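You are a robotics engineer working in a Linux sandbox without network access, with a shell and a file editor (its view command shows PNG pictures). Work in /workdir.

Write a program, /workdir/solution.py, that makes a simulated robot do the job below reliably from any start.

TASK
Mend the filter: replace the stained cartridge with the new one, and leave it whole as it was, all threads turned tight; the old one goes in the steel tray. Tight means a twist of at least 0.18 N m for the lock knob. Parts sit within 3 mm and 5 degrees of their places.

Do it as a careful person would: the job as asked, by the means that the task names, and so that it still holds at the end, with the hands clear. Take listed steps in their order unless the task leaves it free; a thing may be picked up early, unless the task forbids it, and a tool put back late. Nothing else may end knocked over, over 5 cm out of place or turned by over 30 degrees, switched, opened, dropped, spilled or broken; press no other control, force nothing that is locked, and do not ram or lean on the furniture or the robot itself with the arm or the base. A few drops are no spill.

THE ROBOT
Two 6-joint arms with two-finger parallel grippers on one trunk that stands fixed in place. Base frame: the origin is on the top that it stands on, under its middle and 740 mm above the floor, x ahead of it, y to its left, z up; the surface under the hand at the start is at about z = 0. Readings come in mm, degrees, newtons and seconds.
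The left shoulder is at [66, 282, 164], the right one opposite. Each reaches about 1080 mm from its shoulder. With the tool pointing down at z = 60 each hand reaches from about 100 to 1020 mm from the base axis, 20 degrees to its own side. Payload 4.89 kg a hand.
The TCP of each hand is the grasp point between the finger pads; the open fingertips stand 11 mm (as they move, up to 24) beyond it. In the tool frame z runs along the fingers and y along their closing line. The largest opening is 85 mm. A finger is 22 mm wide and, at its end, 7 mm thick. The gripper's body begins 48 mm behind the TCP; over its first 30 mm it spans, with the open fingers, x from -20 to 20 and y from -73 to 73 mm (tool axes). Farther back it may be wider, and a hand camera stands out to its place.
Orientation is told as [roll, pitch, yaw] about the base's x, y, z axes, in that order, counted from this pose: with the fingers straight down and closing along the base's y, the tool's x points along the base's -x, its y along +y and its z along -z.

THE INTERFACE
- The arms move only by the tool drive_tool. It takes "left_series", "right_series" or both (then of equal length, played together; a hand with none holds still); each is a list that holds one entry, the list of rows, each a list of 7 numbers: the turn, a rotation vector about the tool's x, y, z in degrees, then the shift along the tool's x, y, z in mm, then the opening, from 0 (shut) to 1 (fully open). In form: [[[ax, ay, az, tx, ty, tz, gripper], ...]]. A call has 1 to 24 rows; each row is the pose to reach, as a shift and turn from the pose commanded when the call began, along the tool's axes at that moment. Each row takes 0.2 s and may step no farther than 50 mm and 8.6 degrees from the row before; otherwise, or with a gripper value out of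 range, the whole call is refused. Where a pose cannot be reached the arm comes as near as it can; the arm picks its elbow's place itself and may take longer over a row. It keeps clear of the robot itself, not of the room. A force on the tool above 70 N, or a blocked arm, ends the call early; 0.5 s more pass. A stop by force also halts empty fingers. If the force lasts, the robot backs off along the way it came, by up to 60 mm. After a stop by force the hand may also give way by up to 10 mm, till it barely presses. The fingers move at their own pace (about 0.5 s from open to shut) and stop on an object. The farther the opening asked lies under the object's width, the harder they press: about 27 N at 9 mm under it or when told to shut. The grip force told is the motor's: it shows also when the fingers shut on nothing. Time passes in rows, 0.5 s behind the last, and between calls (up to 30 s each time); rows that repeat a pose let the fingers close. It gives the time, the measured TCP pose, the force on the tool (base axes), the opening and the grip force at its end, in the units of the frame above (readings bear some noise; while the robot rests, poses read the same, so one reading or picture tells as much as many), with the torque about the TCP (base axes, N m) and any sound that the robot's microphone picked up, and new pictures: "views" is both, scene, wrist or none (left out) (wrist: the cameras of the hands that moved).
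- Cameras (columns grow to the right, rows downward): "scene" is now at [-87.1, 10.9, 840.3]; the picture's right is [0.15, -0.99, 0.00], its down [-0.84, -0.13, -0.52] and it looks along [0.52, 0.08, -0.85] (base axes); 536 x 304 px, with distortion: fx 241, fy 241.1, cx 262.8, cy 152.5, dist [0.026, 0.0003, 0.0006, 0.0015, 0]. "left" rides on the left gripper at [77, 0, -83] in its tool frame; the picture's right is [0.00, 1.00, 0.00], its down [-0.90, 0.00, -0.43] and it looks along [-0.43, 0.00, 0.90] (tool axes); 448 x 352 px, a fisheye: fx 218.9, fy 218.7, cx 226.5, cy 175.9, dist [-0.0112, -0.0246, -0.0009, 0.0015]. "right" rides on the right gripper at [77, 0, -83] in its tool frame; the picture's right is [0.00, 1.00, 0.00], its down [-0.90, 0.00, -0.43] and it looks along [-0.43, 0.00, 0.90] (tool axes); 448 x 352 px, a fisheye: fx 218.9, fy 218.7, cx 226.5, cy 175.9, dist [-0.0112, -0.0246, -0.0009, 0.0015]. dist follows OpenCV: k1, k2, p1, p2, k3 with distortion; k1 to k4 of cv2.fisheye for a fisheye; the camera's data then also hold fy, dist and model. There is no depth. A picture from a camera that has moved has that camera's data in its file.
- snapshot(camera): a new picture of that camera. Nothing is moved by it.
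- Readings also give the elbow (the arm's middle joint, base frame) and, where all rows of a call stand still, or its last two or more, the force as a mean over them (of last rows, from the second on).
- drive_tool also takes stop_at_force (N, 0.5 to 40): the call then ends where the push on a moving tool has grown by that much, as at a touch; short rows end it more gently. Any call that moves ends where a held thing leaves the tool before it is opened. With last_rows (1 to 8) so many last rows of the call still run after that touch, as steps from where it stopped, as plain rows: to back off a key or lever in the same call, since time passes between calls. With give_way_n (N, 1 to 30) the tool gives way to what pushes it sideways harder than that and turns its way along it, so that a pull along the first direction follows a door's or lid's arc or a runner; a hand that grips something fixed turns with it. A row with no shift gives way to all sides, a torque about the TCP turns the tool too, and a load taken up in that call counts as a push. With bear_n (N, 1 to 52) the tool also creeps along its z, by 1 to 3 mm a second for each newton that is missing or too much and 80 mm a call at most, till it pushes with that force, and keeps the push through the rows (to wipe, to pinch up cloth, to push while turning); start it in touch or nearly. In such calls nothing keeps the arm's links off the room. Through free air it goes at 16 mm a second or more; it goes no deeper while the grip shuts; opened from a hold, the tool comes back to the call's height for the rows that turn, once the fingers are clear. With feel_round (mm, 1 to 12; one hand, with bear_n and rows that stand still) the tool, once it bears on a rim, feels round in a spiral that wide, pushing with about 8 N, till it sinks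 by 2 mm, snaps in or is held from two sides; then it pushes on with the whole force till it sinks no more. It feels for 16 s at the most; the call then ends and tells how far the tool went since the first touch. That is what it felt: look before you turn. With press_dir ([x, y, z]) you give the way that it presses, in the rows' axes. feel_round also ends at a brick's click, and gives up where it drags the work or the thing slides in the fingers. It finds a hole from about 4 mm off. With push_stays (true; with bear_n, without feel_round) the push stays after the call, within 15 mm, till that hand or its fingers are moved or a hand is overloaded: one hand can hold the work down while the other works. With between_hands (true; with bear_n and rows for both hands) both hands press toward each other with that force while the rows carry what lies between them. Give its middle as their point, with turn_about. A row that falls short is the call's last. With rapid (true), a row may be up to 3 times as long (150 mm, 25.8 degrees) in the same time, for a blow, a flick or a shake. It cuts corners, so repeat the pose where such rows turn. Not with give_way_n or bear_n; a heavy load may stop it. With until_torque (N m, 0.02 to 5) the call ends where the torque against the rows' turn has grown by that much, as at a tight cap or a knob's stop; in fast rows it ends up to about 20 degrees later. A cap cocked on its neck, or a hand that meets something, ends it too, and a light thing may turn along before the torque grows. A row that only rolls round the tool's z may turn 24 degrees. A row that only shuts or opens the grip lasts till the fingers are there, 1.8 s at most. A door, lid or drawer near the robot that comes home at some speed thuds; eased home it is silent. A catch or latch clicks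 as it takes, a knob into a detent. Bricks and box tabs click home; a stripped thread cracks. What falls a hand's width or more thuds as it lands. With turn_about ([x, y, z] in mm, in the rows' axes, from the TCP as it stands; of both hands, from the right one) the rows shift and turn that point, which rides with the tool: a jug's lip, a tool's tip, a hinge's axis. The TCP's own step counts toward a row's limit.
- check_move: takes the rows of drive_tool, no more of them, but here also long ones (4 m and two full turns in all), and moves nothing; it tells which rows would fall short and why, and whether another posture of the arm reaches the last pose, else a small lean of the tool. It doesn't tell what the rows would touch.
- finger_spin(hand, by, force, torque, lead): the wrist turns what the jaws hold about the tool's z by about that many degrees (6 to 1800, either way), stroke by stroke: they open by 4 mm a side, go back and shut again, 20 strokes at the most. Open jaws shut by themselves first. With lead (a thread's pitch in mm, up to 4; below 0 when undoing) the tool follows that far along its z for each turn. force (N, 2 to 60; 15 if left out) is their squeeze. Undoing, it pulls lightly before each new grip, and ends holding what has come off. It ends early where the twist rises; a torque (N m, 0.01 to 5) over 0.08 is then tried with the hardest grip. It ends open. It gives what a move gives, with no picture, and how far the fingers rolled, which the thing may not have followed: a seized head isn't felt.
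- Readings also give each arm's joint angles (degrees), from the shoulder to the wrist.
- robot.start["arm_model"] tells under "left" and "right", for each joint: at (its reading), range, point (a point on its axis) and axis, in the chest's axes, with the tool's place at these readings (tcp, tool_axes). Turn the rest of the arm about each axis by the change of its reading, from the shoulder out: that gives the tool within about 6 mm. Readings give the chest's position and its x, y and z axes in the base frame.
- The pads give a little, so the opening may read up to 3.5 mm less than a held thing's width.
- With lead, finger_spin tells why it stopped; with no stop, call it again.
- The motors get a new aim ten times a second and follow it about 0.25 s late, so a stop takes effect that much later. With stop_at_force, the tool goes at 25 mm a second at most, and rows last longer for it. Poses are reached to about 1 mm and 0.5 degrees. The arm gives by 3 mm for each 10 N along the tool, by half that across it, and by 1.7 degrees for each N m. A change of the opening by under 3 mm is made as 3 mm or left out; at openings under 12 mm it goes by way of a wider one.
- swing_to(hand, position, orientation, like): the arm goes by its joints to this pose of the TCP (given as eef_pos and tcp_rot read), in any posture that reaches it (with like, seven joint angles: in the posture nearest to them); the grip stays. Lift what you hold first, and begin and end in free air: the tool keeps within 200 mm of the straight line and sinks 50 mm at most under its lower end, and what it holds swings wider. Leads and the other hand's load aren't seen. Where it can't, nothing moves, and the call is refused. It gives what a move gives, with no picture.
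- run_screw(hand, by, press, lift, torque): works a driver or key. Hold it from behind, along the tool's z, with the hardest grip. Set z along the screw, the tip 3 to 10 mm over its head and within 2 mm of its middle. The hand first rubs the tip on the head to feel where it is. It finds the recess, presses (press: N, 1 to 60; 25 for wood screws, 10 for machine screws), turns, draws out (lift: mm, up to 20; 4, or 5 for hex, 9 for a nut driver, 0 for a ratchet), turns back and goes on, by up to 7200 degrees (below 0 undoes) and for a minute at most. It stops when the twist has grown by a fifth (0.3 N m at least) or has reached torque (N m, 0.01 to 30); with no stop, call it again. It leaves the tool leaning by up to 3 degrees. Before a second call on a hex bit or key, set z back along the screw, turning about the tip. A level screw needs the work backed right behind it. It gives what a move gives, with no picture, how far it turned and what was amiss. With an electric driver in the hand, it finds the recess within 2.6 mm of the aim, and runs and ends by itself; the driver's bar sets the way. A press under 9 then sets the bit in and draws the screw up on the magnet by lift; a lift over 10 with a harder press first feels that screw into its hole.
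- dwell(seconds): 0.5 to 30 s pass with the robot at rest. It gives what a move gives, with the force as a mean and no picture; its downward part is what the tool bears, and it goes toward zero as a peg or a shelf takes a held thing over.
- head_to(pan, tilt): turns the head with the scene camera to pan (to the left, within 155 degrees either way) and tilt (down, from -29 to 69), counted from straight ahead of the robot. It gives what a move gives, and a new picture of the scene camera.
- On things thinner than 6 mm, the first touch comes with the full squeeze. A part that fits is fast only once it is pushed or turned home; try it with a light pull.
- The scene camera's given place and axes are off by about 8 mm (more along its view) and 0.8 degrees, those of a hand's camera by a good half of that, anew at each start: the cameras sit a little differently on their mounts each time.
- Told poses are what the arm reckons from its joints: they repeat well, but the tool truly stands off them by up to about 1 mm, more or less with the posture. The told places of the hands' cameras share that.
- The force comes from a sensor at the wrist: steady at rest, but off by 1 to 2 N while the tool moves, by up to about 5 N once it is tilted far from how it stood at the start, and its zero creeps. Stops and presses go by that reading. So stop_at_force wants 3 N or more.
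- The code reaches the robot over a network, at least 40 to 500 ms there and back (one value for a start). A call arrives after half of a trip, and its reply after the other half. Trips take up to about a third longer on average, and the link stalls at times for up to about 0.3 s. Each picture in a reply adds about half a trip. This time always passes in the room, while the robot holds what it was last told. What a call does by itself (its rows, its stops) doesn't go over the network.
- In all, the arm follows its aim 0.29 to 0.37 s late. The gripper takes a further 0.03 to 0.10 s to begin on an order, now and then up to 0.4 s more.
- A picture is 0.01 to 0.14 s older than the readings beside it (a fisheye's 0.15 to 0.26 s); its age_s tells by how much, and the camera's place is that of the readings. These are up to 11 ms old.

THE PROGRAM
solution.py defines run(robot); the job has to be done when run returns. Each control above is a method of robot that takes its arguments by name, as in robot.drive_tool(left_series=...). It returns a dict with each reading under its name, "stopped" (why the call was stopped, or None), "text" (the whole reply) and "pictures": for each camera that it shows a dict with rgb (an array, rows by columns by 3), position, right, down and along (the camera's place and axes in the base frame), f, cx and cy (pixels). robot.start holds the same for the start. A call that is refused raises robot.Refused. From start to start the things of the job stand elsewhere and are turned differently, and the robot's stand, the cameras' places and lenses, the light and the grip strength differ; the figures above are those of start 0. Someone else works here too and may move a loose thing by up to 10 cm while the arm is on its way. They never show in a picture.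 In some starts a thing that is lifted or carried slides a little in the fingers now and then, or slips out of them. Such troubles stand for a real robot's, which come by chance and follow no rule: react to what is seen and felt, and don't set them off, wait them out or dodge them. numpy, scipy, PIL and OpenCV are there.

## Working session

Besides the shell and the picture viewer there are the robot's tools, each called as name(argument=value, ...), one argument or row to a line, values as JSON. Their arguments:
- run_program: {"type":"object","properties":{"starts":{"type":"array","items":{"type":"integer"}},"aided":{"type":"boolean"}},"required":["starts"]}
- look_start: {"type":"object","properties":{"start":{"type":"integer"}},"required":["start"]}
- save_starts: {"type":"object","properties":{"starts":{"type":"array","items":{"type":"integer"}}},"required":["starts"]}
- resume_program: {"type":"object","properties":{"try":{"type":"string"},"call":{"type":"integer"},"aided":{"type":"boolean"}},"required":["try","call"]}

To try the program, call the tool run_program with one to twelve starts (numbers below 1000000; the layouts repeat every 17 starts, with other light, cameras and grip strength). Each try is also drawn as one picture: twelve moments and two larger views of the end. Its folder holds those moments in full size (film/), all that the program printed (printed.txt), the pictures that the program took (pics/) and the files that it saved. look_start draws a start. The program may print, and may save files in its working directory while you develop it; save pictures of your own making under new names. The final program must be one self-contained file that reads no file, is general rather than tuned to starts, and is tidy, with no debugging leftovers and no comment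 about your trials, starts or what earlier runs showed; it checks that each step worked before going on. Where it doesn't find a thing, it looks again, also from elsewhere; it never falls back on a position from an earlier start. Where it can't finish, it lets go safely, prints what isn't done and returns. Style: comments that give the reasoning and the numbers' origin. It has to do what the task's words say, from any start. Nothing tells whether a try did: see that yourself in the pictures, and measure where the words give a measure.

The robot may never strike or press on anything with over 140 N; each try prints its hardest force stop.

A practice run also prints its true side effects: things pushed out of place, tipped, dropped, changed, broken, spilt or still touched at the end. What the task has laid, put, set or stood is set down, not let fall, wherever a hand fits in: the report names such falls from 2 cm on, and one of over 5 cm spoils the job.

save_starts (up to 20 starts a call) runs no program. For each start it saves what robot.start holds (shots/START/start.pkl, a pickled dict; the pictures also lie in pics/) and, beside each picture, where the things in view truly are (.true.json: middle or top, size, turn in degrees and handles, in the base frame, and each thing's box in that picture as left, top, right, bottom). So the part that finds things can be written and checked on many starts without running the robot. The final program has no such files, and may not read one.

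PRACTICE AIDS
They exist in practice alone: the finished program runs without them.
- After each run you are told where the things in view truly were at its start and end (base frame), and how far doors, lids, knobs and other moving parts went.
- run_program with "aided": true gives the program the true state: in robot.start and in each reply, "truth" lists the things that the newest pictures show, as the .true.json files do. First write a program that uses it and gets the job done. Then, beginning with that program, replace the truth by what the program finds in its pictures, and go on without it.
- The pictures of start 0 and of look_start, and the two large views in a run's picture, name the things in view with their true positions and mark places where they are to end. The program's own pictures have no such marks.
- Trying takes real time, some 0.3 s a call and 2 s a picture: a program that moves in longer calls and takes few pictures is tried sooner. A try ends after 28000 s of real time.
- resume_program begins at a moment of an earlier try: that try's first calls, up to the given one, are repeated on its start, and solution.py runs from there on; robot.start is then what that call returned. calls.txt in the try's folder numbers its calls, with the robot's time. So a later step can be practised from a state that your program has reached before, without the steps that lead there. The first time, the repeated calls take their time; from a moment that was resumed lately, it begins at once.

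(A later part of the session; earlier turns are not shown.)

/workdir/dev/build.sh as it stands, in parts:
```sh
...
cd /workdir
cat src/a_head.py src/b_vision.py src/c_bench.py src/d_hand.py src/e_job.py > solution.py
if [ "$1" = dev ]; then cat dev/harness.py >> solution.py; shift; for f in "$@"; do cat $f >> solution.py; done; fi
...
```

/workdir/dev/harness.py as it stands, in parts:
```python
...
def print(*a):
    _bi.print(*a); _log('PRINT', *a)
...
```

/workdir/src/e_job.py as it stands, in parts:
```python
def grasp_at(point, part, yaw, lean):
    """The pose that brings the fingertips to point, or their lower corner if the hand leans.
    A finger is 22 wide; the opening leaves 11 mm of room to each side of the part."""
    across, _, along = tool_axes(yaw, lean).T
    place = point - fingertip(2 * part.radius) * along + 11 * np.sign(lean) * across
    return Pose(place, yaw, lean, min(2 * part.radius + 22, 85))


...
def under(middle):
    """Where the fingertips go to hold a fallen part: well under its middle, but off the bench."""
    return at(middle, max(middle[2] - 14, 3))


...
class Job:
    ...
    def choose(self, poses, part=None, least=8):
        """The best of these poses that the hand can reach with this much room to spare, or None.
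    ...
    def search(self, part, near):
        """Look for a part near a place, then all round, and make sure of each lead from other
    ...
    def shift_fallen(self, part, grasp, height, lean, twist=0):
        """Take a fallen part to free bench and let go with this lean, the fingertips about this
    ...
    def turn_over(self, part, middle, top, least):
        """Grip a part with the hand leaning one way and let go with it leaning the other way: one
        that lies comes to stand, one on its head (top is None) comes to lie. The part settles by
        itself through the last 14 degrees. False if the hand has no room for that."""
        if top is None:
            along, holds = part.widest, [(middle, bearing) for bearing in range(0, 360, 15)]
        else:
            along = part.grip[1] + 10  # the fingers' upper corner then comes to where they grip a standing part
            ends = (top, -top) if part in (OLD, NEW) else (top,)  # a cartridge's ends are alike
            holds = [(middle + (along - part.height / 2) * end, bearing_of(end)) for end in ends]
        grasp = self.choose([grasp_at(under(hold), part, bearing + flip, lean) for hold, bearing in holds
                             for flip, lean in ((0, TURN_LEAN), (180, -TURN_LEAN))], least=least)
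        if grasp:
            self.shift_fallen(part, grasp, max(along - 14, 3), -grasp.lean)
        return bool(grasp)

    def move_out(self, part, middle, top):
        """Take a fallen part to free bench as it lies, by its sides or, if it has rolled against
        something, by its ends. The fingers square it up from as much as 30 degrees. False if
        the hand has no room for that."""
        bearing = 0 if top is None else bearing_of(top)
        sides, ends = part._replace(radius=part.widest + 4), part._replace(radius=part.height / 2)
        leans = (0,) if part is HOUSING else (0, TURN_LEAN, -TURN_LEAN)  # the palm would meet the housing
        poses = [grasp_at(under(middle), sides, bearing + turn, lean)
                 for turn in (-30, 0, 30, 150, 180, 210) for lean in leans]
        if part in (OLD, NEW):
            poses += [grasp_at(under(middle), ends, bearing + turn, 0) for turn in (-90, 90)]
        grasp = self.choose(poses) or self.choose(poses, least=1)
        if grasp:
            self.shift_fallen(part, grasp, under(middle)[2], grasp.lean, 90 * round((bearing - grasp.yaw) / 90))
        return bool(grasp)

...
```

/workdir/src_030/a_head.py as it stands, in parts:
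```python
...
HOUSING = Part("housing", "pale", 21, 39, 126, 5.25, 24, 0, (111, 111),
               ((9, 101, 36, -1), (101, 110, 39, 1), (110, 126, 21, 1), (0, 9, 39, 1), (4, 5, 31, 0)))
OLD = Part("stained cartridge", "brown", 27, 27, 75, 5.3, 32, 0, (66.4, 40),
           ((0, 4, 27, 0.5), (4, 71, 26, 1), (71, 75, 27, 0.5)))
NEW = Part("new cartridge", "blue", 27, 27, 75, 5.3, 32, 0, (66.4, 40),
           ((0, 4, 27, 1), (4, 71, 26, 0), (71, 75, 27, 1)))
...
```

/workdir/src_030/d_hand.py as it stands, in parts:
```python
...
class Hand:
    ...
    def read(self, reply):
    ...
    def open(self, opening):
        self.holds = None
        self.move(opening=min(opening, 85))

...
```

```bash
cd /workdir; grep -n "PRINT" runs/031_start45/log.txt; grep -n -E "grip_fallen|shift_fallen" runs/031_start45/log.txt | grep -v can_reach | cut -c1-230 | sed 's/recover\/stand_up\///' | head -70
```

```text
197:PRINT Trying again: the sealing collar slipped out of the fingers.
233:PRINT   found sealing c [249. -23.   9.] None None
371:PRINT Trying again: the housing slipped out of the fingers.
407:PRINT   found housing [175.  52.  39.] [ 0. -1.  0.] None
417:PRINT Trying again: the housing slipped out of the fingers.
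453:PRINT   found housing [178.  50.  39.] [-0.5 -0.9  0. ] None
463:PRINT Trying again: the housing slipped out of the fingers.
502:PRINT   found housing [182.  45.  39.] [-0.8 -0.5  0. ] None
510:PRINT Trying again: the housing slipped out of the fingers.
547:PRINT   found housing [181.  49.  39.] [-1. -0.  0.] None
600:PRINT   found housing [237. -87.  39.] [-0.1  1.   0. ] None
646:PRINT   found housing [286. -82.  63.] None None
826:PRINT Done: the filter is whole and tight, with the new cartridge in it and the old one in the tray.
411: 277 move_out/shift_fallen/grip_fallen/come_to/travel t=575.1 p=[174.7, 50.1, 240.5] r=[0.2, 0.0, 92.6] F=[0.2, 0.8, -0.4] M=-0.01 w=85.1   
412: 278 move_out/shift_fallen/grip_fallen/come_to/travel t=576.8 p=[175.3, 51.3, 240.1] r=[0.3, -0.1, 60.7] F=[-0.2, 0.6, -0.8] M=-0.01 w=85.1   
413: 279 move_out/shift_fallen/grip_fallen/come_to/lower t=584.6 p=[175.0, 52.4, 72.1] r=[0.3, -0.1, 60.9] F=[1.8, 1.0, -0.4] M=0.0 w=85.1   
414: 280 move_out/shift_fallen/grip_fallen t=585.8 p=[174.2, 52.2, 71.7] r=[0.2, 0.0, 60.9] F=[0.3, 1.1, 0.1] M=-0.01 w=85.1 TOUCH  
415: 281 move_out/shift_fallen/grip_fallen/grip t=588.1 p=[175.4, 50.8, 77.6] r=[0.2, 0.2, 61.3] F=[0.1, 0.7, 19.1] M=0.11 w=64.4   
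416: 282 move_out/shift_fallen/grip_fallen/lift t=589.5 p=[175.1, 52.1, 122.9] r=[0.2, 0.1, 60.8] F=[0.7, 0.3, -0.2] M=0.0 w=0.0 stopped in row 3 (left hand): the held thing left the tool; the commanded pose is no
457: 310 move_out/shift_fallen/grip_fallen/come_to/travel t=637.2 p=[184.2, 64.8, 239.9] r=[0.3, -0.1, 92.5] F=[0.2, 0.6, -0.5] M=-0.02 w=85.1   
458: 311 move_out/shift_fallen/grip_fallen/come_to/travel t=639.6 p=[177.2, 50.7, 239.9] r=[0.1, 0.0, 31.8] F=[0.6, 1.4, -0.6] M=-0.01 w=85.1   
459: 312 move_out/shift_fallen/grip_fallen/come_to/lower t=647.3 p=[176.9, 50.6, 72.3] r=[0.1, 0.0, 32.0] F=[0.8, 0.4, 0.0] M=0.01 w=85.1   
460: 313 move_out/shift_fallen/grip_fallen t=648.6 p=[176.9, 50.2, 71.7] r=[0.0, 0.0, 31.9] F=[1.2, 0.9, -1.0] M=-0.01 w=85.1 TOUCH  
461: 314 move_out/shift_fallen/grip_fallen/grip t=650.1 p=[178.8, 48.2, 79.5] r=[-0.8, 0.3, 32.5] F=[2.0, -2.5, 19.7] M=0.11 w=63.2   
462: 315 move_out/shift_fallen/grip_fallen/lift t=652.0 p=[177.3, 50.2, 123.3] r=[0.1, 0.1, 32.0] F=[0.1, 0.4, -0.1] M=-0.01 w=0.0 stopped in row 3 (left hand): the held thing left the tool; the commanded pose is 
504: 340 move_out/shift_fallen/grip_fallen/come_to/travel t=711.4 p=[194.5, 54.3, 239.5] r=[-0.1, 0.1, -86.8] F=[0.4, 0.6, -0.7] M=-0.01 w=85.1   
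505: 341 move_out/shift_fallen/grip_fallen/come_to/travel t=714.7 p=[182.0, 44.8, 239.8] r=[0.2, 0.1, 2.7] F=[0.7, 1.1, -0.9] M=0.0 w=85.1   
506: 342 move_out/shift_fallen/grip_fallen/come_to/lower t=722.3 p=[182.0, 45.1, 72.2] r=[0.2, 0.1, 2.6] F=[-0.1, -0.1, -1.5] M=0.0 w=84.8   
507: 343 move_out/shift_fallen/grip_fallen t=723.9 p=[181.9, 45.3, 65.4] r=[0.2, 0.2, 2.6] F=[0.2, 1.0, 0.3] M=0.01 w=85.1 TOUCH  
508: 344 move_out/shift_fallen/grip_fallen/grip t=726.2 p=[182.9, 43.7, 72.6] r=[-0.4, -0.1, 3.0] F=[-0.7, -1.4, 17.1] M=0.18 w=69.1   
509: 345 move_out/shift_fallen/grip_fallen/lift t=727.5 p=[181.9, 44.8, 118.8] r=[-0.2, -0.2, 2.7] F=[0.7, -0.1, -0.4] M=-0.01 w=0.0 stopped in row 3 (left hand): the held thing left the tool; the commanded pose i
549: 371 move_out/shift_fallen/grip_fallen/come_to/travel t=774.8 p=[196.0, 49.7, 239.7] r=[-0.2, 0.2, 93.1] F=[0.3, 0.4, -0.9] M=0.0 w=85.1   
550: 372 move_out/shift_fallen/grip_fallen/come_to/travel t=778.1 p=[180.7, 49.0, 239.6] r=[-0.3, -0.3, 2.8] F=[0.9, 0.4, 0.2] M=-0.01 w=85.1   
551: 373 move_out/shift_fallen/grip_fallen/come_to/lower t=785.7 p=[181.1, 48.8, 72.5] r=[-0.2, -0.3, 2.9] F=[0.7, 0.7, -0.4] M=0.0 w=85.1   
552: 374 move_out/shift_fallen/grip_fallen t=788.3 p=[181.6, 48.3, 35.3] r=[-0.3, -0.3, 2.9] F=[0.1, 0.8, -0.8] M=-0.01 w=85.1   
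553: 375 move_out/shift_fallen/grip_fallen/grip t=790.3 p=[181.6, 48.3, 35.6] r=[-0.3, -0.3, 2.9] F=[-0.2, 0.8, -0.4] M=0.0 w=77.6   
554: 376 move_out/shift_fallen/grip_fallen/lift t=794.0 p=[180.1, 50.2, 314.7] r=[-0.3, -0.3, 2.9] F=[0.3, 0.9, -1.7] M=-0.01 w=77.6   
560: 382 move_out/shift_fallen/put/travel t=800.0 p=[234.2, -89.2, 315.9] r=[-0.1, -0.1, -86.6] F=[1.0, 0.9, -2.1] M=0.01 w=77.6   
561: 383 move_out/shift_fallen/put/lower t=810.5 p=[234.4, -89.8, 77.3] r=[-0.1, -0.1, -86.5] F=[-0.2, 0.6, -1.1] M=0.0 w=77.6   
562: 384 move_out/shift_fallen/put/lower t=811.8 p=[234.6, -89.8, 67.1] r=[-0.1, -0.1, -86.5] F=[0.7, 1.1, -1.3] M=0.01 w=77.6   
563: 385 move_out/shift_fallen/put t=812.8 p=[234.6, -89.8, 67.2] r=[-0.1, -0.1, -86.5] F=[0.6, 1.3, -1.3] M=0.0 w=77.6   
564: 386 move_out/shift_fallen/put/touch/lower t=814.2 p=[234.3, -89.4, 55.4] r=[-0.1, -0.1, -86.5] F=[1.1, 0.3, -2.1] M=0.0 w=77.6   
565: 387 move_out/shift_fallen/put/touch/lower t=818.1 p=[234.4, -90.0, 35.9] r=[-0.1, -0.3, -86.5] F=[0.5, 1.2, 0.1] M=0.01 w=77.6 TOUCH  
566: 388 move_out/shift_fallen/put/open t=819.7 p=[234.3, -90.1, 35.9] r=[0.4, -0.1, -87.0] F=[0.2, 0.4, 0.0] M=0.01 w=85.1   
567: 389 move_out/shift_fallen/put t=821.2 p=[234.0, -88.8, 87.0] r=[0.4, -0.2, -87.0] F=[1.2, 0.0, -0.1] M=-0.02 w=85.1   
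568: 390 move_out/shift_fallen/travel t=822.9 p=[232.8, -89.0, 239.9] r=[0.5, -0.2, -87.0] F=[0.7, 0.8, -0.9] M=-0.01 w=85.1   
569: 391 move_out/shift_fallen/travel t=824.0 p=[234.2, -89.9, 239.7] r=[0.4, -0.1, -87.0] F=[0.8, 0.9, -0.5] M=-0.02 w=85.1   
602: 410 turn_over/shift_fallen/grip_fallen/come_to/travel t=876.8 p=[236.1, -86.3, 240.0] r=[0.3, -0.1, -87.2] F=[0.6, 0.1, -0.4] M=-0.01 w=85.1   
603: 411 turn_over/shift_fallen/grip_fallen/come_to/travel t=878.7 p=[229.4, 46.0, 240.6] r=[0.8, -38.3, -87.2] F=[-0.4, -0.5, 0.0] M=0.05 w=64.4   
604: 412 turn_over/shift_fallen/grip_fallen/come_to/lower t=887.1 p=[231.0, 46.4, 49.1] r=[0.6, -38.0, -87.1] F=[-0.5, -0.1, -0.6] M=0.07 w=64.4   
605: 413 turn_over/shift_fallen/grip_fallen t=891.0 p=[234.2, -23.9, 49.1] r=[0.6, -38.0, -87.1] F=[-0.4, 0.5, -0.3] M=0.06 w=64.4   
606: 414 turn_over/shift_fallen/grip_fallen/grip t=892.5 p=[234.3, -23.9, 49.2] r=[0.7, -38.0, -87.1] F=[-0.3, 0.4, -0.6] M=0.05 w=40.0   
607: 415 turn_over/shift_fallen/grip_fallen/lift t=893.7 p=[234.2, -23.5, 56.8] r=[0.7, -37.9, -87.1] F=[-0.2, 0.4, -1.4] M=0.01 w=40.0   
608: 416 turn_over/shift_fallen/grip_fallen/lift t=895.3 p=[229.7, 45.7, 56.9] r=[0.7, -37.9, -87.1] F=[0.6, -0.2, -2.3] M=-0.03 w=40.0   
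609: 417 turn_over/shift_fallen/grip_fallen/lift t=899.0 p=[228.8, 46.0, 317.6] r=[0.7, -37.9, -87.1] F=[0.5, 0.5, -1.7] M=-0.03 w=40.0   
612: 420 turn_over/shift_fallen/put/travel t=903.8 p=[307.8, -86.2, 317.8] r=[-0.1, 37.6, 2.6] F=[1.2, 0.9, -2.4] M=0.1 w=40.0   
613: 421 turn_over/shift_fallen/put/lower t=911.3 p=[308.6, -86.0, 151.0] r=[-0.1, 37.5, 2.5] F=[0.9, 1.1, -2.3] M=0.11 w=40.0   
614: 422 turn_over/shift_fallen/put t=915.0 p=[238.1, -88.3, 150.9] r=[-0.1, 37.5, 2.5] F=[1.0, 1.3, -2.9] M=0.11 w=40.0   
615: 423 turn_over/shift_fallen/put/touch/lower t=916.6 p=[238.3, -89.1, 140.1] r=[-0.1, 37.6, 2.5] F=[1.2, 1.5, -1.1] M=0.15 w=40.0 TOUCH  
616: 424 turn_over/shift_fallen/put/open t=918.3 p=[238.3, -88.5, 140.2] r=[0.3, 38.1, 2.7] F=[1.1, 1.7, -1.1] M=0.18 w=85.1   
617: 425 turn_over/shift_fallen/put t=920.0 p=[309.4, -84.5, 134.5] r=[0.3, 38.1, 2.7] F=[1.4, 1.3, -1.5] M=0.14 w=85.1   
618: 426 turn_over/shift_fallen/travel t=921.4 p=[309.4, -84.8, 240.2] r=[0.2, 37.9, 2.7] F=[1.5, 2.2, -1.7] M=0.2 w=85.1   
619: 427 turn_over/shift_fallen/travel t=923.3 p=[234.2, -89.5, 240.6] r=[0.1, 0.3, 3.2] F=[0.9, 0.8, -0.5] M=0.0 w=85.1   
```

```bash
cd /workdir; python - <<'EOF'
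p='src/e_job.py'
s=open(p).read()
old=s[s.index('        poses = [grasp_at(under(middle), sides, bearing + turn, lean)'):s.index('        if grasp:\n            self.shift_fallen(part, grasp, under(middle)[2]')]
new='''        square, askew = ([grasp_at(under(middle), sides, bearing + turn, lean) for turn in turns for lean in leans]
                         for turns in ((0, 180), (-30, 30, 150, 210)))
        if part in (OLD, NEW):
            square += [grasp_at(under(middle), ends, bearing + turn, 0) for turn in (-90, 90)]
        poses = square if part is HOUSING else square + askew  # the housing all but fills the open fingers
        grasp = self.choose(poses) or self.choose(poses, least=1) or self.choose(askew, least=1)
'''
s=s.replace(old,new)
open(p,'w').write(s)
EOF
sed -n '/def move_out/,/return bool/p' src/e_job.py; dev/build.sh dev; awk 'length>120' src/*_*.py | wc -l
```

```text
    def move_out(self, part, middle, top):
        """Take a fallen part to free bench as it lies, by its sides or, if it has rolled against
        something, by its ends. The fingers square it up from as much as 30 degrees. False if
        the hand has no room for that."""
        bearing = 0 if top is None else bearing_of(top)
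        sides, ends = part._replace(radius=part.widest + 4), part._replace(radius=part.height / 2)
        leans = (0,) if part is HOUSING else (0, TURN_LEAN, -TURN_LEAN)  # the palm would meet the housing
        square, askew = ([grasp_at(under(middle), sides, bearing + turn, lean) for turn in turns for lean in leans]
                         for turns in ((0, 180), (-30, 30, 150, 210)))
        if part in (OLD, NEW):
            square += [grasp_at(under(middle), ends, bearing + turn, 0) for turn in (-90, 90)]
        poses = square if part is HOUSING else square + askew  # the housing all but fills the open fingers
        grasp = self.choose(poses) or self.choose(poses, least=1) or self.choose(askew, least=1)
        if grasp:
            self.shift_fallen(part, grasp, under(middle)[2], grasp.lean, 90 * round((bearing - grasp.yaw) / 90))
        return bool(grasp)
1516 solution.py
0
```

run_program(
  starts=[51,52,53,54,55,56,57,58,59,60,61,62],
)

```text
start 51: the program ran to its end; ended at 712 s after 349 calls; force stops 0; side effects: none; picture: runs/032_start51/film.png
truly, at the start (base frame, mm): new cartridge middle [388.0, -69.0, 38.0], turned 160.0 degrees; filter housing middle [355.0, 70.0, 87.0], turned -90.0 degrees; lock knob middle [355.0, 70.0, 159.0], turned -90.0 degrees; stained cartridge middle [355.0, 70.0, 70.0], turned -90.0 degrees; filter scrap top [415.0, 242.0, 4.0], turned -86.0 degrees; leaflet middle [600.0, 51.0, 133.0], turned -89.0 degrees; steel tray middle [415.0, 242.0, 14.0], turned -86.0 degrees
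truly, at the end (base frame, mm): new cartridge middle [355.0, 70.0, 70.0], turned 145.0 degrees; filter housing middle [355.0, 70.0, 87.0], turned -90.0 degrees; lock knob middle [355.0, 70.0, 159.0], turned -136.0 degrees; stained cartridge middle [411.0, 241.0, 42.0], turned -90.0 degrees; filter scrap top [415.0, 242.0, 4.0], turned -86.0 degrees; leaflet middle [600.0, 51.0, 133.0], turned -89.0 degrees; steel tray middle [415.0, 242.0, 14.0], turned -86.0 degrees; leaflet middle [614.0, -520.0, 133.0], turned -90.0 degrees; enamel dish middle [415.0, -305.0, 25.0], turned -90.0 degrees; press frame middle [395.0, -520.0, 62.0], turned -90.0 degrees; cucumber piece middle [306.0, -305.0, 21.0], turned -90.0 degrees; cucumber piece middle [244.0, -305.0, 21.0], turned -90.0 degrees
Trying again: the sealing collar slipped out of the fingers.
  found sealing c [ 299. -150.    9.] None None
Done: the filter is whole and tight, with the new cartridge in it and the old one in the tray.

start 52: the program ran to its end; ended at 782 s after 331 calls; force stops 0; side effects: none; picture: runs/032_start52/film.png
truly, at the start (base frame, mm): new cartridge middle [207.0, 19.0, 38.0], turned 9.0 degrees; filter housing middle [355.0, 70.0, 87.0], turned -90.0 degrees; lock knob middle [355.0, 70.0, 159.0], turned -90.0 degrees; stained cartridge middle [355.0, 70.0, 70.0], turned -90.0 degrees; filter scrap top [339.0, 294.0, 4.0], turned -83.0 degrees; leaflet middle [569.0, 208.0, 133.0], turned -93.0 degrees; steel tray middle [339.0, 294.0, 14.0], turned -83.0 degrees; cup peg middle [385.0, 600.0, 48.0], turned 90.0 degrees; enamel dish middle [415.0, -305.0, 25.0], turned -90.0 degrees; cup peg middle [320.0, 600.0, 48.0], turned 90.0 degrees; cucumber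 piece middle [306.0, -305.0, 21.0], turned -90.0 degrees
truly, at the end (base frame, mm): new cartridge middle [355.0, 70.0, 70.0], turned 9.0 degrees; filter housing middle [355.0, 70.0, 87.0], turned 0.0 degrees; lock knob middle [355.0, 70.0, 159.0], turned -137.0 degrees; stained cartridge middle [339.0, 294.0, 42.0], turned -85.0 degrees; filter scrap top [339.0, 294.0, 4.0], turned -83.0 degrees; leaflet middle [569.0, 208.0, 133.0], turned -93.0 degrees; steel tray middle [339.0, 294.0, 14.0], turned -83.0 degrees; leaflet middle [614.0, -520.0, 133.0], turned -90.0 degrees; enamel dish middle [415.0, -305.0, 25.0], turned -90.0 degrees; press frame middle [395.0, -520.0, 62.0], turned -90.0 degrees; cucumber piece middle [306.0, -305.0, 21.0], turned -90.0 degrees; yoke bar middle [260.0, -520.0, 8.0], turned -90.0 degrees; cucumber piece middle [244.0, -305.0, 21.0], turned -90.0 degrees; bamboo board middle [275.0, -305.0, 5.0], turned -90.0 degrees
Trying again: the housing isn't standing where it was.
  found housing [ 380. -177.   63.] None None
Done: the filter is whole and tight, with the new cartridge in it and the old one in the tray.

start 53: the program ran to its end; ended at 570 s after 307 calls; force stops 0; side effects: none; picture: runs/032_start53/film.png
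truly, at the start (base frame, mm): new cartridge middle [379.0, -68.0, 38.0], turned -26.0 degrees; filter housing middle [355.0, 70.0, 87.0], turned -90.0 degrees; lock knob middle [355.0, 70.0, 159.0], turned -90.0 degrees; stained cartridge middle [355.0, 70.0, 70.0], turned -90.0 degrees; filter scrap top [409.0, 236.0, 4.0], turned -94.0 degrees; leaflet middle [596.0, 151.0, 133.0], turned -89.0 degrees; cup peg middle [385.0, 600.0, 48.0], turned 90.0 degrees; steel tray middle [409.0, 236.0, 14.0], turned -94.0 degrees; enamel dish middle [415.0, -305.0, 25.0], turned -90.0 degrees; cup peg middle [320.0, 600.0, 48.0], turned 90.0 degrees
truly, at the end (base frame, mm): new cartridge middle [354.0, 70.0, 70.0], turned -26.0 degrees; filter housing middle [354.0, 70.0, 87.0], turned -90.0 degrees; lock knob middle [355.0, 70.0, 159.0], turned -136.0 degrees; stained cartridge middle [412.0, 236.0, 42.0], turned -90.0 degrees; filter scrap top [409.0, 236.0, 4.0], turned -94.0 degrees; steel tray middle [409.0, 236.0, 14.0], turned -94.0 degrees; leaflet middle [596.0, 151.0, 133.0], turned -89.0 degrees; leaflet middle [614.0, -520.0, 133.0], turned -90.0 degrees; enamel dish middle [415.0, -305.0, 25.0], turned -90.0 degrees; press frame middle [395.0, -520.0, 62.0], turned -90.0 degrees; cucumber piece middle [306.0, -305.0, 21.0], turned -90.0 degrees; cucumber piece middle [244.0, -305.0, 21.0], turned -90.0 degrees
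Done: the filter is whole and tight, with the new cartridge in it and the old one in the tray.

start 54: the program ran to its end; ended at 599 s after 308 calls; force stops 0; side effects: none; picture: runs/032_start54/film.png
truly, at the start (base frame, mm): new cartridge middle [309.0, 360.0, 38.0], turned 13.0 degrees; filter housing middle [355.0, 570.0, 87.0], turned -90.0 degrees; lock knob middle [355.0, 570.0, 159.0], turned -90.0 degrees; stained cartridge middle [355.0, 570.0, 70.0], turned -90.0 degrees; filter scrap top [227.0, 651.0, 4.0], turned -94.0 degrees; press frame middle [395.0, -20.0, 62.0], turned -90.0 degrees; leaflet middle [614.0, -20.0, 133.0], turned -90.0 degrees; cup divider middle [200.0, 1085.0, 47.0], turned -90.0 degrees; enamel dish middle [415.0, 195.0, 25.0], turned -90.0 degrees; cucumber piece middle [306.0, 195.0, 21.0], turned -90.0 degrees; yoke bar middle [260.0, -20.0, 8.0], turned -90.0 degrees; cup peg middle [320.0, 1100.0, 48.0], turned 90.0 degrees; cucumber piece middle [244.0, 195.0, 21.0], turned -90.0 degrees; bamboo board middle [275.0, 195.0, 5.0], turned -90.0 degrees; chopstick cup middle [230.0, 1170.0, 40.0], turned -90.0 degrees; cup peg middle [385.0, 1100.0, 48.0], turned 90.0 degrees
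truly, at the end (base frame, mm): new cartridge middle [356.0, 570.0, 70.0], turned 13.0 degrees; filter housing middle [356.0, 570.0, 87.0], turned -90.0 degrees; lock knob middle [355.0, 570.0, 159.0], turned 175.0 degrees; stained cartridge middle [229.0, 648.0, 42.0], turned -90.0 degrees; filter scrap top [227.0, 651.0, 4.0], turned -94.0 degrees; steel tray middle [227.0, 651.0, 14.0], turned -94.0 degrees; leaflet middle [606.0, 493.0, 133.0], turned -91.0 degrees; press frame middle [395.0, -20.0, 62.0], turned -90.0 degrees; leaflet middle [614.0, -20.0, 133.0], turned -90.0 degrees; enamel dish middle [415.0, 195.0, 25.0], turned -90.0 degrees; cucumber piece middle [306.0, 195.0, 21.0], turned -90.0 degrees; yoke bar middle [260.0, -20.0, 8.0], turned -90.0 degrees; cucumber piece middle [244.0, 195.0, 21.0], turned -90.0 degrees; bamboo board middle [275.0, 195.0, 5.0], turned -90.0 degrees
Done: the filter is whole and tight, with the new cartridge in it and the old one in the tray.

start 55: the program ran to its end; ended at 757 s after 390 calls; force stops 0; side effects: none; picture: runs/032_start55/film.png
truly, at the start (base frame, mm): new cartridge middle [383.0, -87.0, 38.0], turned 68.0 degrees; filter housing middle [355.0, 70.0, 87.0], turned -90.0 degrees; lock knob middle [355.0, 70.0, 159.0], turned -90.0 degrees; stained cartridge middle [355.0, 70.0, 70.0], turned -90.0 degrees; filter scrap top [283.0, 219.0, 4.0], turned -94.0 degrees; leaflet middle [606.0, 92.0, 133.0], turned -88.0 degrees; cup peg middle [385.0, 600.0, 48.0], turned 90.0 degrees
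truly, at the end (base frame, mm): new cartridge middle [356.0, 70.0, 70.0], turned 42.0 degrees; filter housing middle [354.0, 70.0, 87.0], turned -102.0 degrees; lock knob middle [355.0, 70.0, 159.0], turned -139.0 degrees; stained cartridge middle [285.0, 214.0, 42.0], turned -90.0 degrees; filter scrap top [283.0, 219.0, 4.0], turned -94.0 degrees; steel tray middle [283.0, 219.0, 14.0], turned -94.0 degrees; leaflet middle [606.0, 92.0, 133.0], turned -88.0 degrees; leaflet middle [614.0, -520.0, 133.0], turned -90.0 degrees; enamel dish middle [415.0, -305.0, 25.0], turned -90.0 degrees; press frame middle [395.0, -520.0, 62.0], turned -90.0 degrees; cucumber piece middle [306.0, -305.0, 21.0], turned -90.0 degrees; cucumber piece middle [244.0, -305.0, 21.0], turned -90.0 degrees
Trying again: the housing slipped out of the fingers.
Trying again: the new cartridge slipped out of the fingers.
  found new cartr [379. -82.  38.] None None
Trying again: the sealing collar slipped out of the fingers.
  found sealing c [329. -59.   9.] None None
Done: the filter is whole and tight, with the new cartridge in it and the old one in the tray.

start 56: the program ran to its end; ended at 714 s after 396 calls; force stops 0; side effects: none; picture: runs/032_start56/film.png
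truly, at the start (base frame, mm): new cartridge middle [218.0, 384.0, 38.0], turned -166.0 degrees; filter housing middle [305.0, 520.0, 87.0], turned -90.0 degrees; lock knob middle [305.0, 520.0, 159.0], turned -90.0 degrees; stained cartridge middle [305.0, 520.0, 70.0], turned -90.0 degrees; filter scrap top [227.0, 688.0, 4.0], turned -106.0 degrees; leaflet middle [527.0, 583.0, 133.0], turned -81.0 degrees; leaflet middle [564.0, -70.0, 133.0], turned -90.0 degrees; press frame middle [345.0, -70.0, 62.0], turned -90.0 degrees; steel tray middle [227.0, 688.0, 14.0], turned -106.0 degrees; enamel dish middle [365.0, 145.0, 25.0], turned -90.0 degrees
truly, at the end (base frame, mm): new cartridge middle [305.0, 521.0, 70.0], turned 162.0 degrees; filter housing middle [305.0, 520.0, 87.0], turned -85.0 degrees; lock knob middle [305.0, 520.0, 159.0], turned -179.0 degrees; stained cartridge middle [226.0, 691.0, 42.0], turned -90.0 degrees; filter scrap top [227.0, 688.0, 4.0], turned -106.0 degrees; leaflet middle [527.0, 583.0, 133.0], turned -81.0 degrees; steel tray middle [227.0, 688.0, 14.0], turned -106.0 degrees; leaflet middle [564.0, -70.0, 133.0], turned -90.0 degrees; cucumber piece middle [256.0, 145.0, 21.0], turned -90.0 degrees; press frame middle [345.0, -70.0, 62.0], turned -90.0 degrees; enamel dish middle [365.0, 145.0, 25.0], turned -90.0 degrees; cucumber piece middle [194.0, 145.0, 21.0], turned -90.0 degrees
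Trying again: the new cartridge slid in the fingers.
Done: the filter is whole and tight, with the new cartridge in it and the old one in the tray.

start 57: the program ran to its end; ended at 704 s after 325 calls; force stops 0; side effects: none; picture: runs/032_start57/film.png
truly, at the start (base frame, mm): new cartridge middle [427.0, -35.0, 38.0], turned 107.0 degrees; filter housing middle [355.0, 70.0, 87.0], turned -90.0 degrees; lock knob middle [355.0, 70.0, 159.0], turned -90.0 degrees; stained cartridge middle [355.0, 70.0, 70.0], turned -90.0 degrees; filter scrap top [278.0, 292.0, 4.0], turned -83.0 degrees; leaflet middle [603.0, 120.0, 133.0], turned -89.0 degrees; enamel dish middle [415.0, -305.0, 25.0], turned -90.0 degrees; cucumber piece middle [306.0, -305.0, 21.0], turned -90.0 degrees; steel tray middle [278.0, 292.0, 14.0], turned -83.0 degrees
truly, at the end (base frame, mm): new cartridge middle [355.0, 70.0, 70.0], turned -178.0 degrees; filter housing middle [355.0, 70.0, 87.0], turned -90.0 degrees; lock knob middle [355.0, 70.0, 159.0], turned -134.0 degrees; stained cartridge middle [275.0, 293.0, 42.0], turned -90.0 degrees; filter scrap top [278.0, 292.0, 4.0], turned -83.0 degrees; leaflet middle [603.0, 120.0, 133.0], turned -89.0 degrees; steel tray middle [278.0, 292.0, 14.0], turned -83.0 degrees; leaflet middle [614.0, -520.0, 133.0], turned -90.0 degrees; enamel dish middle [415.0, -305.0, 25.0], turned -90.0 degrees; press frame middle [395.0, -520.0, 62.0], turned -90.0 degrees; cucumber piece middle [306.0, -305.0, 21.0], turned -90.0 degrees; cucumber piece middle [244.0, -305.0, 21.0], turned -90.0 degrees
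Done: the filter is whole and tight, with the new cartridge in it and the old one in the tray.

start 58: the program ran to its end; ended at 649 s after 309 calls; force stops 0; side effects: none; picture: runs/032_start58/film.png
truly, at the start (base frame, mm): new cartridge middle [299.0, 300.0, 38.0], turned -179.0 degrees; filter housing middle [305.0, 470.0, 87.0], turned -90.0 degrees; sealing collar middle [305.0, 470.0, 116.0], turned -90.0 degrees; lock knob middle [305.0, 470.0, 159.0], turned -90.0 degrees; stained cartridge middle [305.0, 470.0, 70.0], turned -90.0 degrees; filter scrap top [249.0, 659.0, 4.0], turned -92.0 degrees; chopstick cup middle [180.0, 1070.0, 40.0], turned -90.0 degrees; cup peg middle [270.0, 1075.0, 48.0], turned 90.0 degrees; cup peg middle [335.0, 1075.0, 48.0], turned 90.0 degrees; cup peg middle [270.0, 1000.0, 48.0], turned 90.0 degrees; cup divider middle [150.0, 985.0, 47.0], turned -90.0 degrees; scourer dish middle [80.0, 1075.0, 14.0], turned 90.0 degrees; cup peg middle [335.0, 1000.0, 48.0], turned 90.0 degrees; enamel dish middle [365.0, 95.0, 25.0], turned -90.0 degrees; cucumber piece middle [256.0, 95.0, 21.0], turned -90.0 degrees; leaflet middle [564.0, -120.0, 133.0], turned -90.0 degrees
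truly, at the end (base frame, mm): new cartridge middle [304.0, 470.0, 70.0], turned -179.0 degrees; filter housing middle [305.0, 470.0, 87.0], turned -90.0 degrees; lock knob middle [305.0, 470.0, 159.0], turned 175.0 degrees; stained cartridge middle [248.0, 662.0, 42.0], turned -90.0 degrees; filter scrap top [249.0, 659.0, 4.0], turned -92.0 degrees; leaflet middle [512.0, 425.0, 133.0], turned -88.0 degrees; steel tray middle [249.0, 659.0, 14.0], turned -92.0 degrees; leaflet middle [564.0, -120.0, 133.0], turned -90.0 degrees; press frame middle [345.0, -120.0, 62.0], turned -90.0 degrees; enamel dish middle [365.0, 95.0, 25.0], turned -90.0 degrees; cucumber piece middle [256.0, 95.0, 21.0], turned -90.0 degrees; cucumber piece middle [194.0, 95.0, 21.0], turned -90.0 degrees; yoke bar middle [210.0, -120.0, 8.0], turned -90.0 degrees; bamboo board middle [225.0, 95.0, 5.0], turned -90.0 degrees
Done: the filter is whole and tight, with the new cartridge in it and the old one in the tray.

start 59: the program ran to its end; ended at 639 s after 313 calls; force stops 0; side effects: none; picture: runs/032_start59/film.png
truly, at the start (base frame, mm): new cartridge middle [409.0, -83.0, 38.0], turned -59.0 degrees; filter housing middle [355.0, 70.0, 87.0], turned -90.0 degrees; lock knob middle [355.0, 70.0, 159.0], turned -90.0 degrees; stained cartridge middle [355.0, 70.0, 70.0], turned -90.0 degrees; filter scrap top [349.0, 300.0, 4.0], turned -120.0 degrees; cup peg middle [385.0, 600.0, 48.0], turned 90.0 degrees; steel tray middle [349.0, 300.0, 14.0], turned -120.0 degrees; leaflet middle [570.0, 103.0, 133.0], turned -92.0 degrees; cup peg middle [320.0, 600.0, 48.0], turned 90.0 degrees; cup peg middle [385.0, 675.0, 48.0], turned 90.0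 degrees
truly, at the end (base frame, mm): new cartridge middle [356.0, 70.0, 70.0], turned -93.0 degrees; filter housing middle [355.0, 70.0, 87.0], turned -90.0 degrees; lock knob middle [355.0, 70.0, 159.0], turned -136.0 degrees; stained cartridge middle [348.0, 304.0, 42.0], turned -94.0 degrees; filter scrap top [349.0, 300.0, 4.0], turned -120.0 degrees; leaflet middle [570.0, 103.0, 133.0], turned -92.0 degrees; steel tray middle [349.0, 300.0, 14.0], turned -120.0 degrees; cucumber piece middle [306.0, -305.0, 21.0], turned -90.0 degrees; enamel dish middle [415.0, -305.0, 25.0], turned -90.0 degrees; leaflet middle [614.0, -520.0, 133.0], turned -90.0 degrees; cucumber piece middle [244.0, -305.0, 21.0], turned -90.0 degrees; press frame middle [395.0, -520.0, 62.0], turned -90.0 degrees
Done: the filter is whole and tight, with the new cartridge in it and the old one in the tray.

start 60: the program ran to its end; ended at 634 s after 305 calls; force stops 0; side effects: none; picture: runs/032_start60/film.png
truly, at the start (base frame, mm): new cartridge middle [440.0, -77.0, 38.0], turned -98.0 degrees; filter housing middle [355.0, 70.0, 87.0], turned -90.0 degrees; lock knob middle [355.0, 70.0, 159.0], turned -90.0 degrees; stained cartridge middle [355.0, 70.0, 70.0], turned -90.0 degrees; filter scrap top [213.0, 180.0, 4.0], turned -116.0 degrees; leaflet middle [591.0, 184.0, 133.0], turned -87.0 degrees
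truly, at the end (base frame, mm): new cartridge middle [356.0, 70.0, 70.0], turned -172.0 degrees; filter housing middle [355.0, 70.0, 87.0], turned -96.0 degrees; lock knob middle [355.0, 70.0, 159.0], turned -134.0 degrees; stained cartridge middle [213.0, 180.0, 42.0], turned -100.0 degrees; filter scrap top [213.0, 180.0, 4.0], turned -116.0 degrees; steel tray middle [213.0, 180.0, 14.0], turned -116.0 degrees; leaflet middle [591.0, 184.0, 133.0], turned -87.0 degrees; leaflet middle [614.0, -520.0, 133.0], turned -90.0 degrees; enamel dish middle [415.0, -305.0, 25.0], turned -90.0 degrees; press frame middle [395.0, -520.0, 62.0], turned -90.0 degrees; cucumber piece middle [306.0, -305.0, 21.0], turned -90.0 degrees; cucumber piece middle [244.0, -305.0, 21.0], turned -90.0 degrees
Done: the filter is whole and tight, with the new cartridge in it and the old one in the tray.

start 61: the program ran to its end; ended at 691 s after 328 calls; force stops 0; side effects: none; picture: runs/032_start61/film.png
truly, at the start (base frame, mm): new cartridge middle [240.0, 7.0, 38.0], turned 75.0 degrees; filter housing middle [355.0, 70.0, 87.0], turned -90.0 degrees; lock knob middle [355.0, 70.0, 159.0], turned -90.0 degrees; stained cartridge middle [355.0, 70.0, 70.0], turned -90.0 degrees; filter scrap top [283.0, 245.0, 4.0], turned -73.0 degrees; leaflet middle [568.0, 3.0, 133.0], turned -84.0 degrees; cup peg middle [385.0, 600.0, 48.0], turned 90.0 degrees
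truly, at the end (base frame, mm): new cartridge middle [355.0, 70.0, 70.0], turned 76.0 degrees; filter housing middle [355.0, 70.0, 87.0], turned -93.0 degrees; lock knob middle [355.0, 70.0, 159.0], turned -120.0 degrees; stained cartridge middle [279.0, 243.0, 42.0], turned -90.0 degrees; filter scrap top [283.0, 245.0, 4.0], turned -73.0 degrees; leaflet middle [568.0, 3.0, 133.0], turned -84.0 degrees; steel tray middle [283.0, 245.0, 14.0], turned -73.0 degrees; leaflet middle [614.0, -520.0, 133.0], turned -90.0 degrees; enamel dish middle [415.0, -305.0, 25.0], turned -90.0 degrees; press frame middle [395.0, -520.0, 62.0], turned -90.0 degrees; cucumber piece middle [306.0, -305.0, 21.0], turned -90.0 degrees; cucumber piece middle [244.0, -305.0, 21.0], turned -90.0 degrees
Trying again: the lock knob slipped out of the fingers.
  found lock knob [315. -68.   9.] None None
Done: the filter is whole and tight, with the new cartridge in it and the old one in the tray.

start 62: the program ran to its end; ended at 643 s after 304 calls; force stops 0; side effects: none; picture: runs/032_start62/film.png
truly, at the start (base frame, mm): new cartridge middle [260.0, -134.0, 38.0], turned 174.0 degrees; filter housing middle [355.0, 70.0, 87.0], turned -90.0 degrees; lock knob middle [355.0, 70.0, 159.0], turned -90.0 degrees; stained cartridge middle [355.0, 70.0, 70.0], turned -90.0 degrees; filter scrap top [348.0, 296.0, 4.0], turned -106.0 degrees; leaflet middle [604.0, 29.0, 133.0], turned -95.0 degrees; steel tray middle [348.0, 296.0, 14.0], turned -106.0 degrees; cup peg middle [385.0, 600.0, 48.0], turned 90.0 degrees; cup peg middle [320.0, 600.0, 48.0], turned 90.0 degrees; enamel dish middle [415.0, -305.0, 25.0], turned -90.0 degrees
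truly, at the end (base frame, mm): new cartridge middle [356.0, 70.0, 70.0], turned 174.0 degrees; filter housing middle [354.0, 70.0, 87.0], turned -90.0 degrees; lock knob middle [355.0, 70.0, 159.0], turned -166.0 degrees; stained cartridge middle [345.0, 301.0, 42.0], turned -90.0 degrees; filter scrap top [348.0, 296.0, 4.0], turned -106.0 degrees; leaflet middle [604.0, 29.0, 133.0], turned -95.0 degrees; steel tray middle [348.0, 296.0, 14.0], turned -106.0 degrees; leaflet middle [614.0, -520.0, 133.0], turned -90.0 degrees; enamel dish middle [415.0, -305.0, 25.0], turned -90.0 degrees; press frame middle [395.0, -520.0, 62.0], turned -90.0 degrees; cucumber piece middle [306.0, -305.0, 21.0], turned -90.0 degrees; yoke bar middle [260.0, -520.0, 8.0], turned -90.0 degrees; cucumber piece middle [244.0, -305.0, 21.0], turned -90.0 degrees; bamboo board middle [275.0, -305.0, 5.0], turned -90.0 degrees
Done: the filter is whole and tight, with the new cartridge in it and the old one in the tray.
```

```bash
cd /workdir; cat > dev/tight.py <<'EOF'
import sys,re,glob
for d in sys.argv[1:]:
    L=open(d+'/log.txt').read().split('\n')
    out=[]
    last=None
    for l in L:
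        m=re.search(r'r=\[[^,]+, [^,]+, ([^\]]+)\].* M=(\S+) w=(\S+)',l)
        if not m: continue
        if 'screw_on/roll' in l: last=(float(m[1]),float(m[2]))
        if 'tighten/regrip_knob/roll' in l: out.append(f'| land {last[1]:.2f} zero {m[2]}')
        if 'tighten/regrip_knob/grip' in l: out.append(f'grip {m[2]} w{m[3]} :')
        if 'tighten/roll' in l: out.append(m[2])
    print(d[-7:],*out)
EOF
python dev/tight.py runs/032_start* runs/031_start4[4-7]; grep -n -B22 "PRINT Trying" runs/032_start52/log.txt | grep -v can_reach | cut -c1-200 | head -30
```

```text
start51 | land -0.09 zero 0.01 grip 0.0 w33.6 : 0.14 0.18 0.27 0.29 0.4 0.4
start52 | land -0.09 zero 0.02 grip 0.03 w33.7 : 0.15 0.15 0.25 0.35 0.25 0.42
start53 | land -0.09 zero 0.01 grip 0.02 w33.5 : 0.15 0.15 0.29 0.28 0.47 0.53
start54 | land -0.06 zero 0.01 grip 0.01 w33.6 : 0.15 0.15 0.21 0.15 0.3 0.31 0.31 0.54 0.62
start55 | land -0.10 zero -0.01 grip 0.0 w32.4 : 0.07 0.22 0.06 0.34 0.38
start56 | land -0.12 zero -0.01 grip -0.06 w33.8 : 0.17 0.21 0.22 0.35 0.26 0.17 0.04 0.4
start57 | land -0.08 zero 0.01 grip 0.02 w33.5 : 0.16 0.22 0.24 0.23 0.41 0.45
start58 | land -0.11 zero 0.0 grip -0.06 w33.7 : 0.13 0.2 0.12 0.24 0.24 0.11 0.41 0.54
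start59 | land -0.10 zero 0.01 grip 0.02 w33.7 : 0.14 0.2 0.28 0.27 0.46 0.45
start60 | land -0.10 zero 0.0 grip 0.03 w33.6 : 0.17 0.2 0.19 0.31 0.44 0.47
start61 | land -0.07 zero 0.02 grip 0.04 w33.5 : 0.16 0.21 0.22 0.23 0.28 0.32 0.38 0.57
start62 | land -0.10 zero 0.0 grip 0.02 w34.0 : 0.15 0.16 0.3 0.27 0.34 0.48
start44 | land -0.10 zero -0.01 grip 0.02 w32.6 : 0.15 0.24 0.29 0.42 0.39
start45 | land -0.01 zero 0.0 grip -0.01 w32.4 : 0.02 0.0 0.02 0.03 0.01 0.05 -0.02 0.0 0.12 0.04 0.05 -0.03 -0.02 -0.01 0.09 0.02 0.02 0.02 0.03 0.02 0.02 0.02 0.02 0.03 | land -0.03 zero 0.0 grip 0.0 w32.4 : 0.0 0.03 0.01 0.02 0.01 0.02 0.0 0.02 0.01 0.01 0.02 0.03 0.03 -0.03 -0.01 -0.03 0.09 0.03 0.02 0.13 -0.05 0.21 0.31 0.55 | land -0.33 zero 0.0 grip -0.03 w33.7 : 0.14 0.44 0.52
start46 | land -0.09 zero 0.01 grip 0.05 w33.3 : 0.21 0.14 0.34 0.42
start47 | land -0.04 zero 0.01 grip -0.03 w32.5 : 0.1 0.21 0.24 0.0 0.41 0.34
141- 105 remove/park/set_down/put/lower t=245.7 p=[429.5, -100.4, 145.0] r=[-0.1, 0.1, 44.9] F=[0.7, 0.0, -0.8] M=0.02 w=42.2   
142- 106 remove/park/set_down/put t=247.0 p=[429.5, -100.4, 145.2] r=[-0.1, 0.1, 44.9] F=[0.5, -0.2, -0.7] M=0.02 w=42.2   
143- 107 remove/park/set_down/put/touch/lower t=248.4 p=[429.7, -100.4, 137.1] r=[-0.1, 0.1, 44.9] F=[0.4, -0.7, -0.8] M=0.01 w=42.2   
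144- 108 remove/park/set_down/put/touch/lower t=250.7 p=[429.4, -100.7, 133.6] r=[-0.1, 0.0, 44.9] F=[0.5, -0.5, 0.4] M=0.0 w=42.2 TOUCH  
145- 109 remove/park/set_down/put/open t=252.2 p=[429.4, -100.7, 133.6] r=[-0.1, 0.0, 44.9] F=[0.5, -0.6, 0.3] M=0.01 w=64.4   
146- 110 remove/park/set_down/put t=253.8 p=[429.2, -100.4, 169.1] r=[-0.2, 0.0, 44.9] F=[0.7, -0.2, -0.6] M=-0.02 w=64.4   
147- 111 remove/park/set_down/look/picture t=255.1 p=[429.3, -100.5, 169.0] r=[-0.1, 0.0, 44.9] F=[0.6, -0.3, -0.5] M=-0.01 w=64.4   
148-   PIC 13_remove-park-set_down
149-   # find_upright [housing [ 429.37 -100.53] 15 0.00] -> [[0.71 [ 427.87 -103.53]]]
150-   # fit_hole [housing [ 429.37 -100.53] 126.00] -> [ 428.74 -101.78]
151-   # note [housing [ 428.74 -101.78]] -> None
153-   # plan [housing [ 428.74 -101.78    0.  ] 0] -> Pose([ 428.74 -101.78  132.97],30,0,64)
155-   # plan [housing [ 428.74 -101.78    0.  ] 0] -> Pose([ 428.74 -101.78  132.97],30,0,64)
156- 114 calibrate_on/approach/come_to/travel t=259.9 p=[429.4, -100.4, 240.0] r=[-0.2, 0.0, 44.9] F=[0.5, -0.6, -0.4] M=-0.01 w=64.4   
157- 115 calibrate_on/approach/come_to/travel t=261.5 p=[428.9, -101.9, 239.5] r=[-0.1, 0.0, 29.9] F=[0.6, 0.0, -0.4] M=0.01 w=64.0   
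158- 116 calibrate_on/approach/come_to/lower t=265.6 p=[428.9, -101.9, 168.8] r=[-0.1, 0.0, 30.0] F=[0.2, -0.7, 1.0] M=0.02 w=64.0   
159- 117 calibrate_on/approach/look/picture t=266.9 p=[428.9, -101.9, 169.0] r=[-0.1, 0.0, 30.0] F=[0.3, -0.4, 0.5] M=0.02 w=64.0   
160-   PIC 14_calibrate_on-approach
161-   # find_upright [housing [ 428.74 -101.78] 12 0.00] -> []
162-   # fit_hole [housing [ 428.74 -101.78] 126.00] -> None
163:PRINT Trying again: the housing isn't standing where it was.
```

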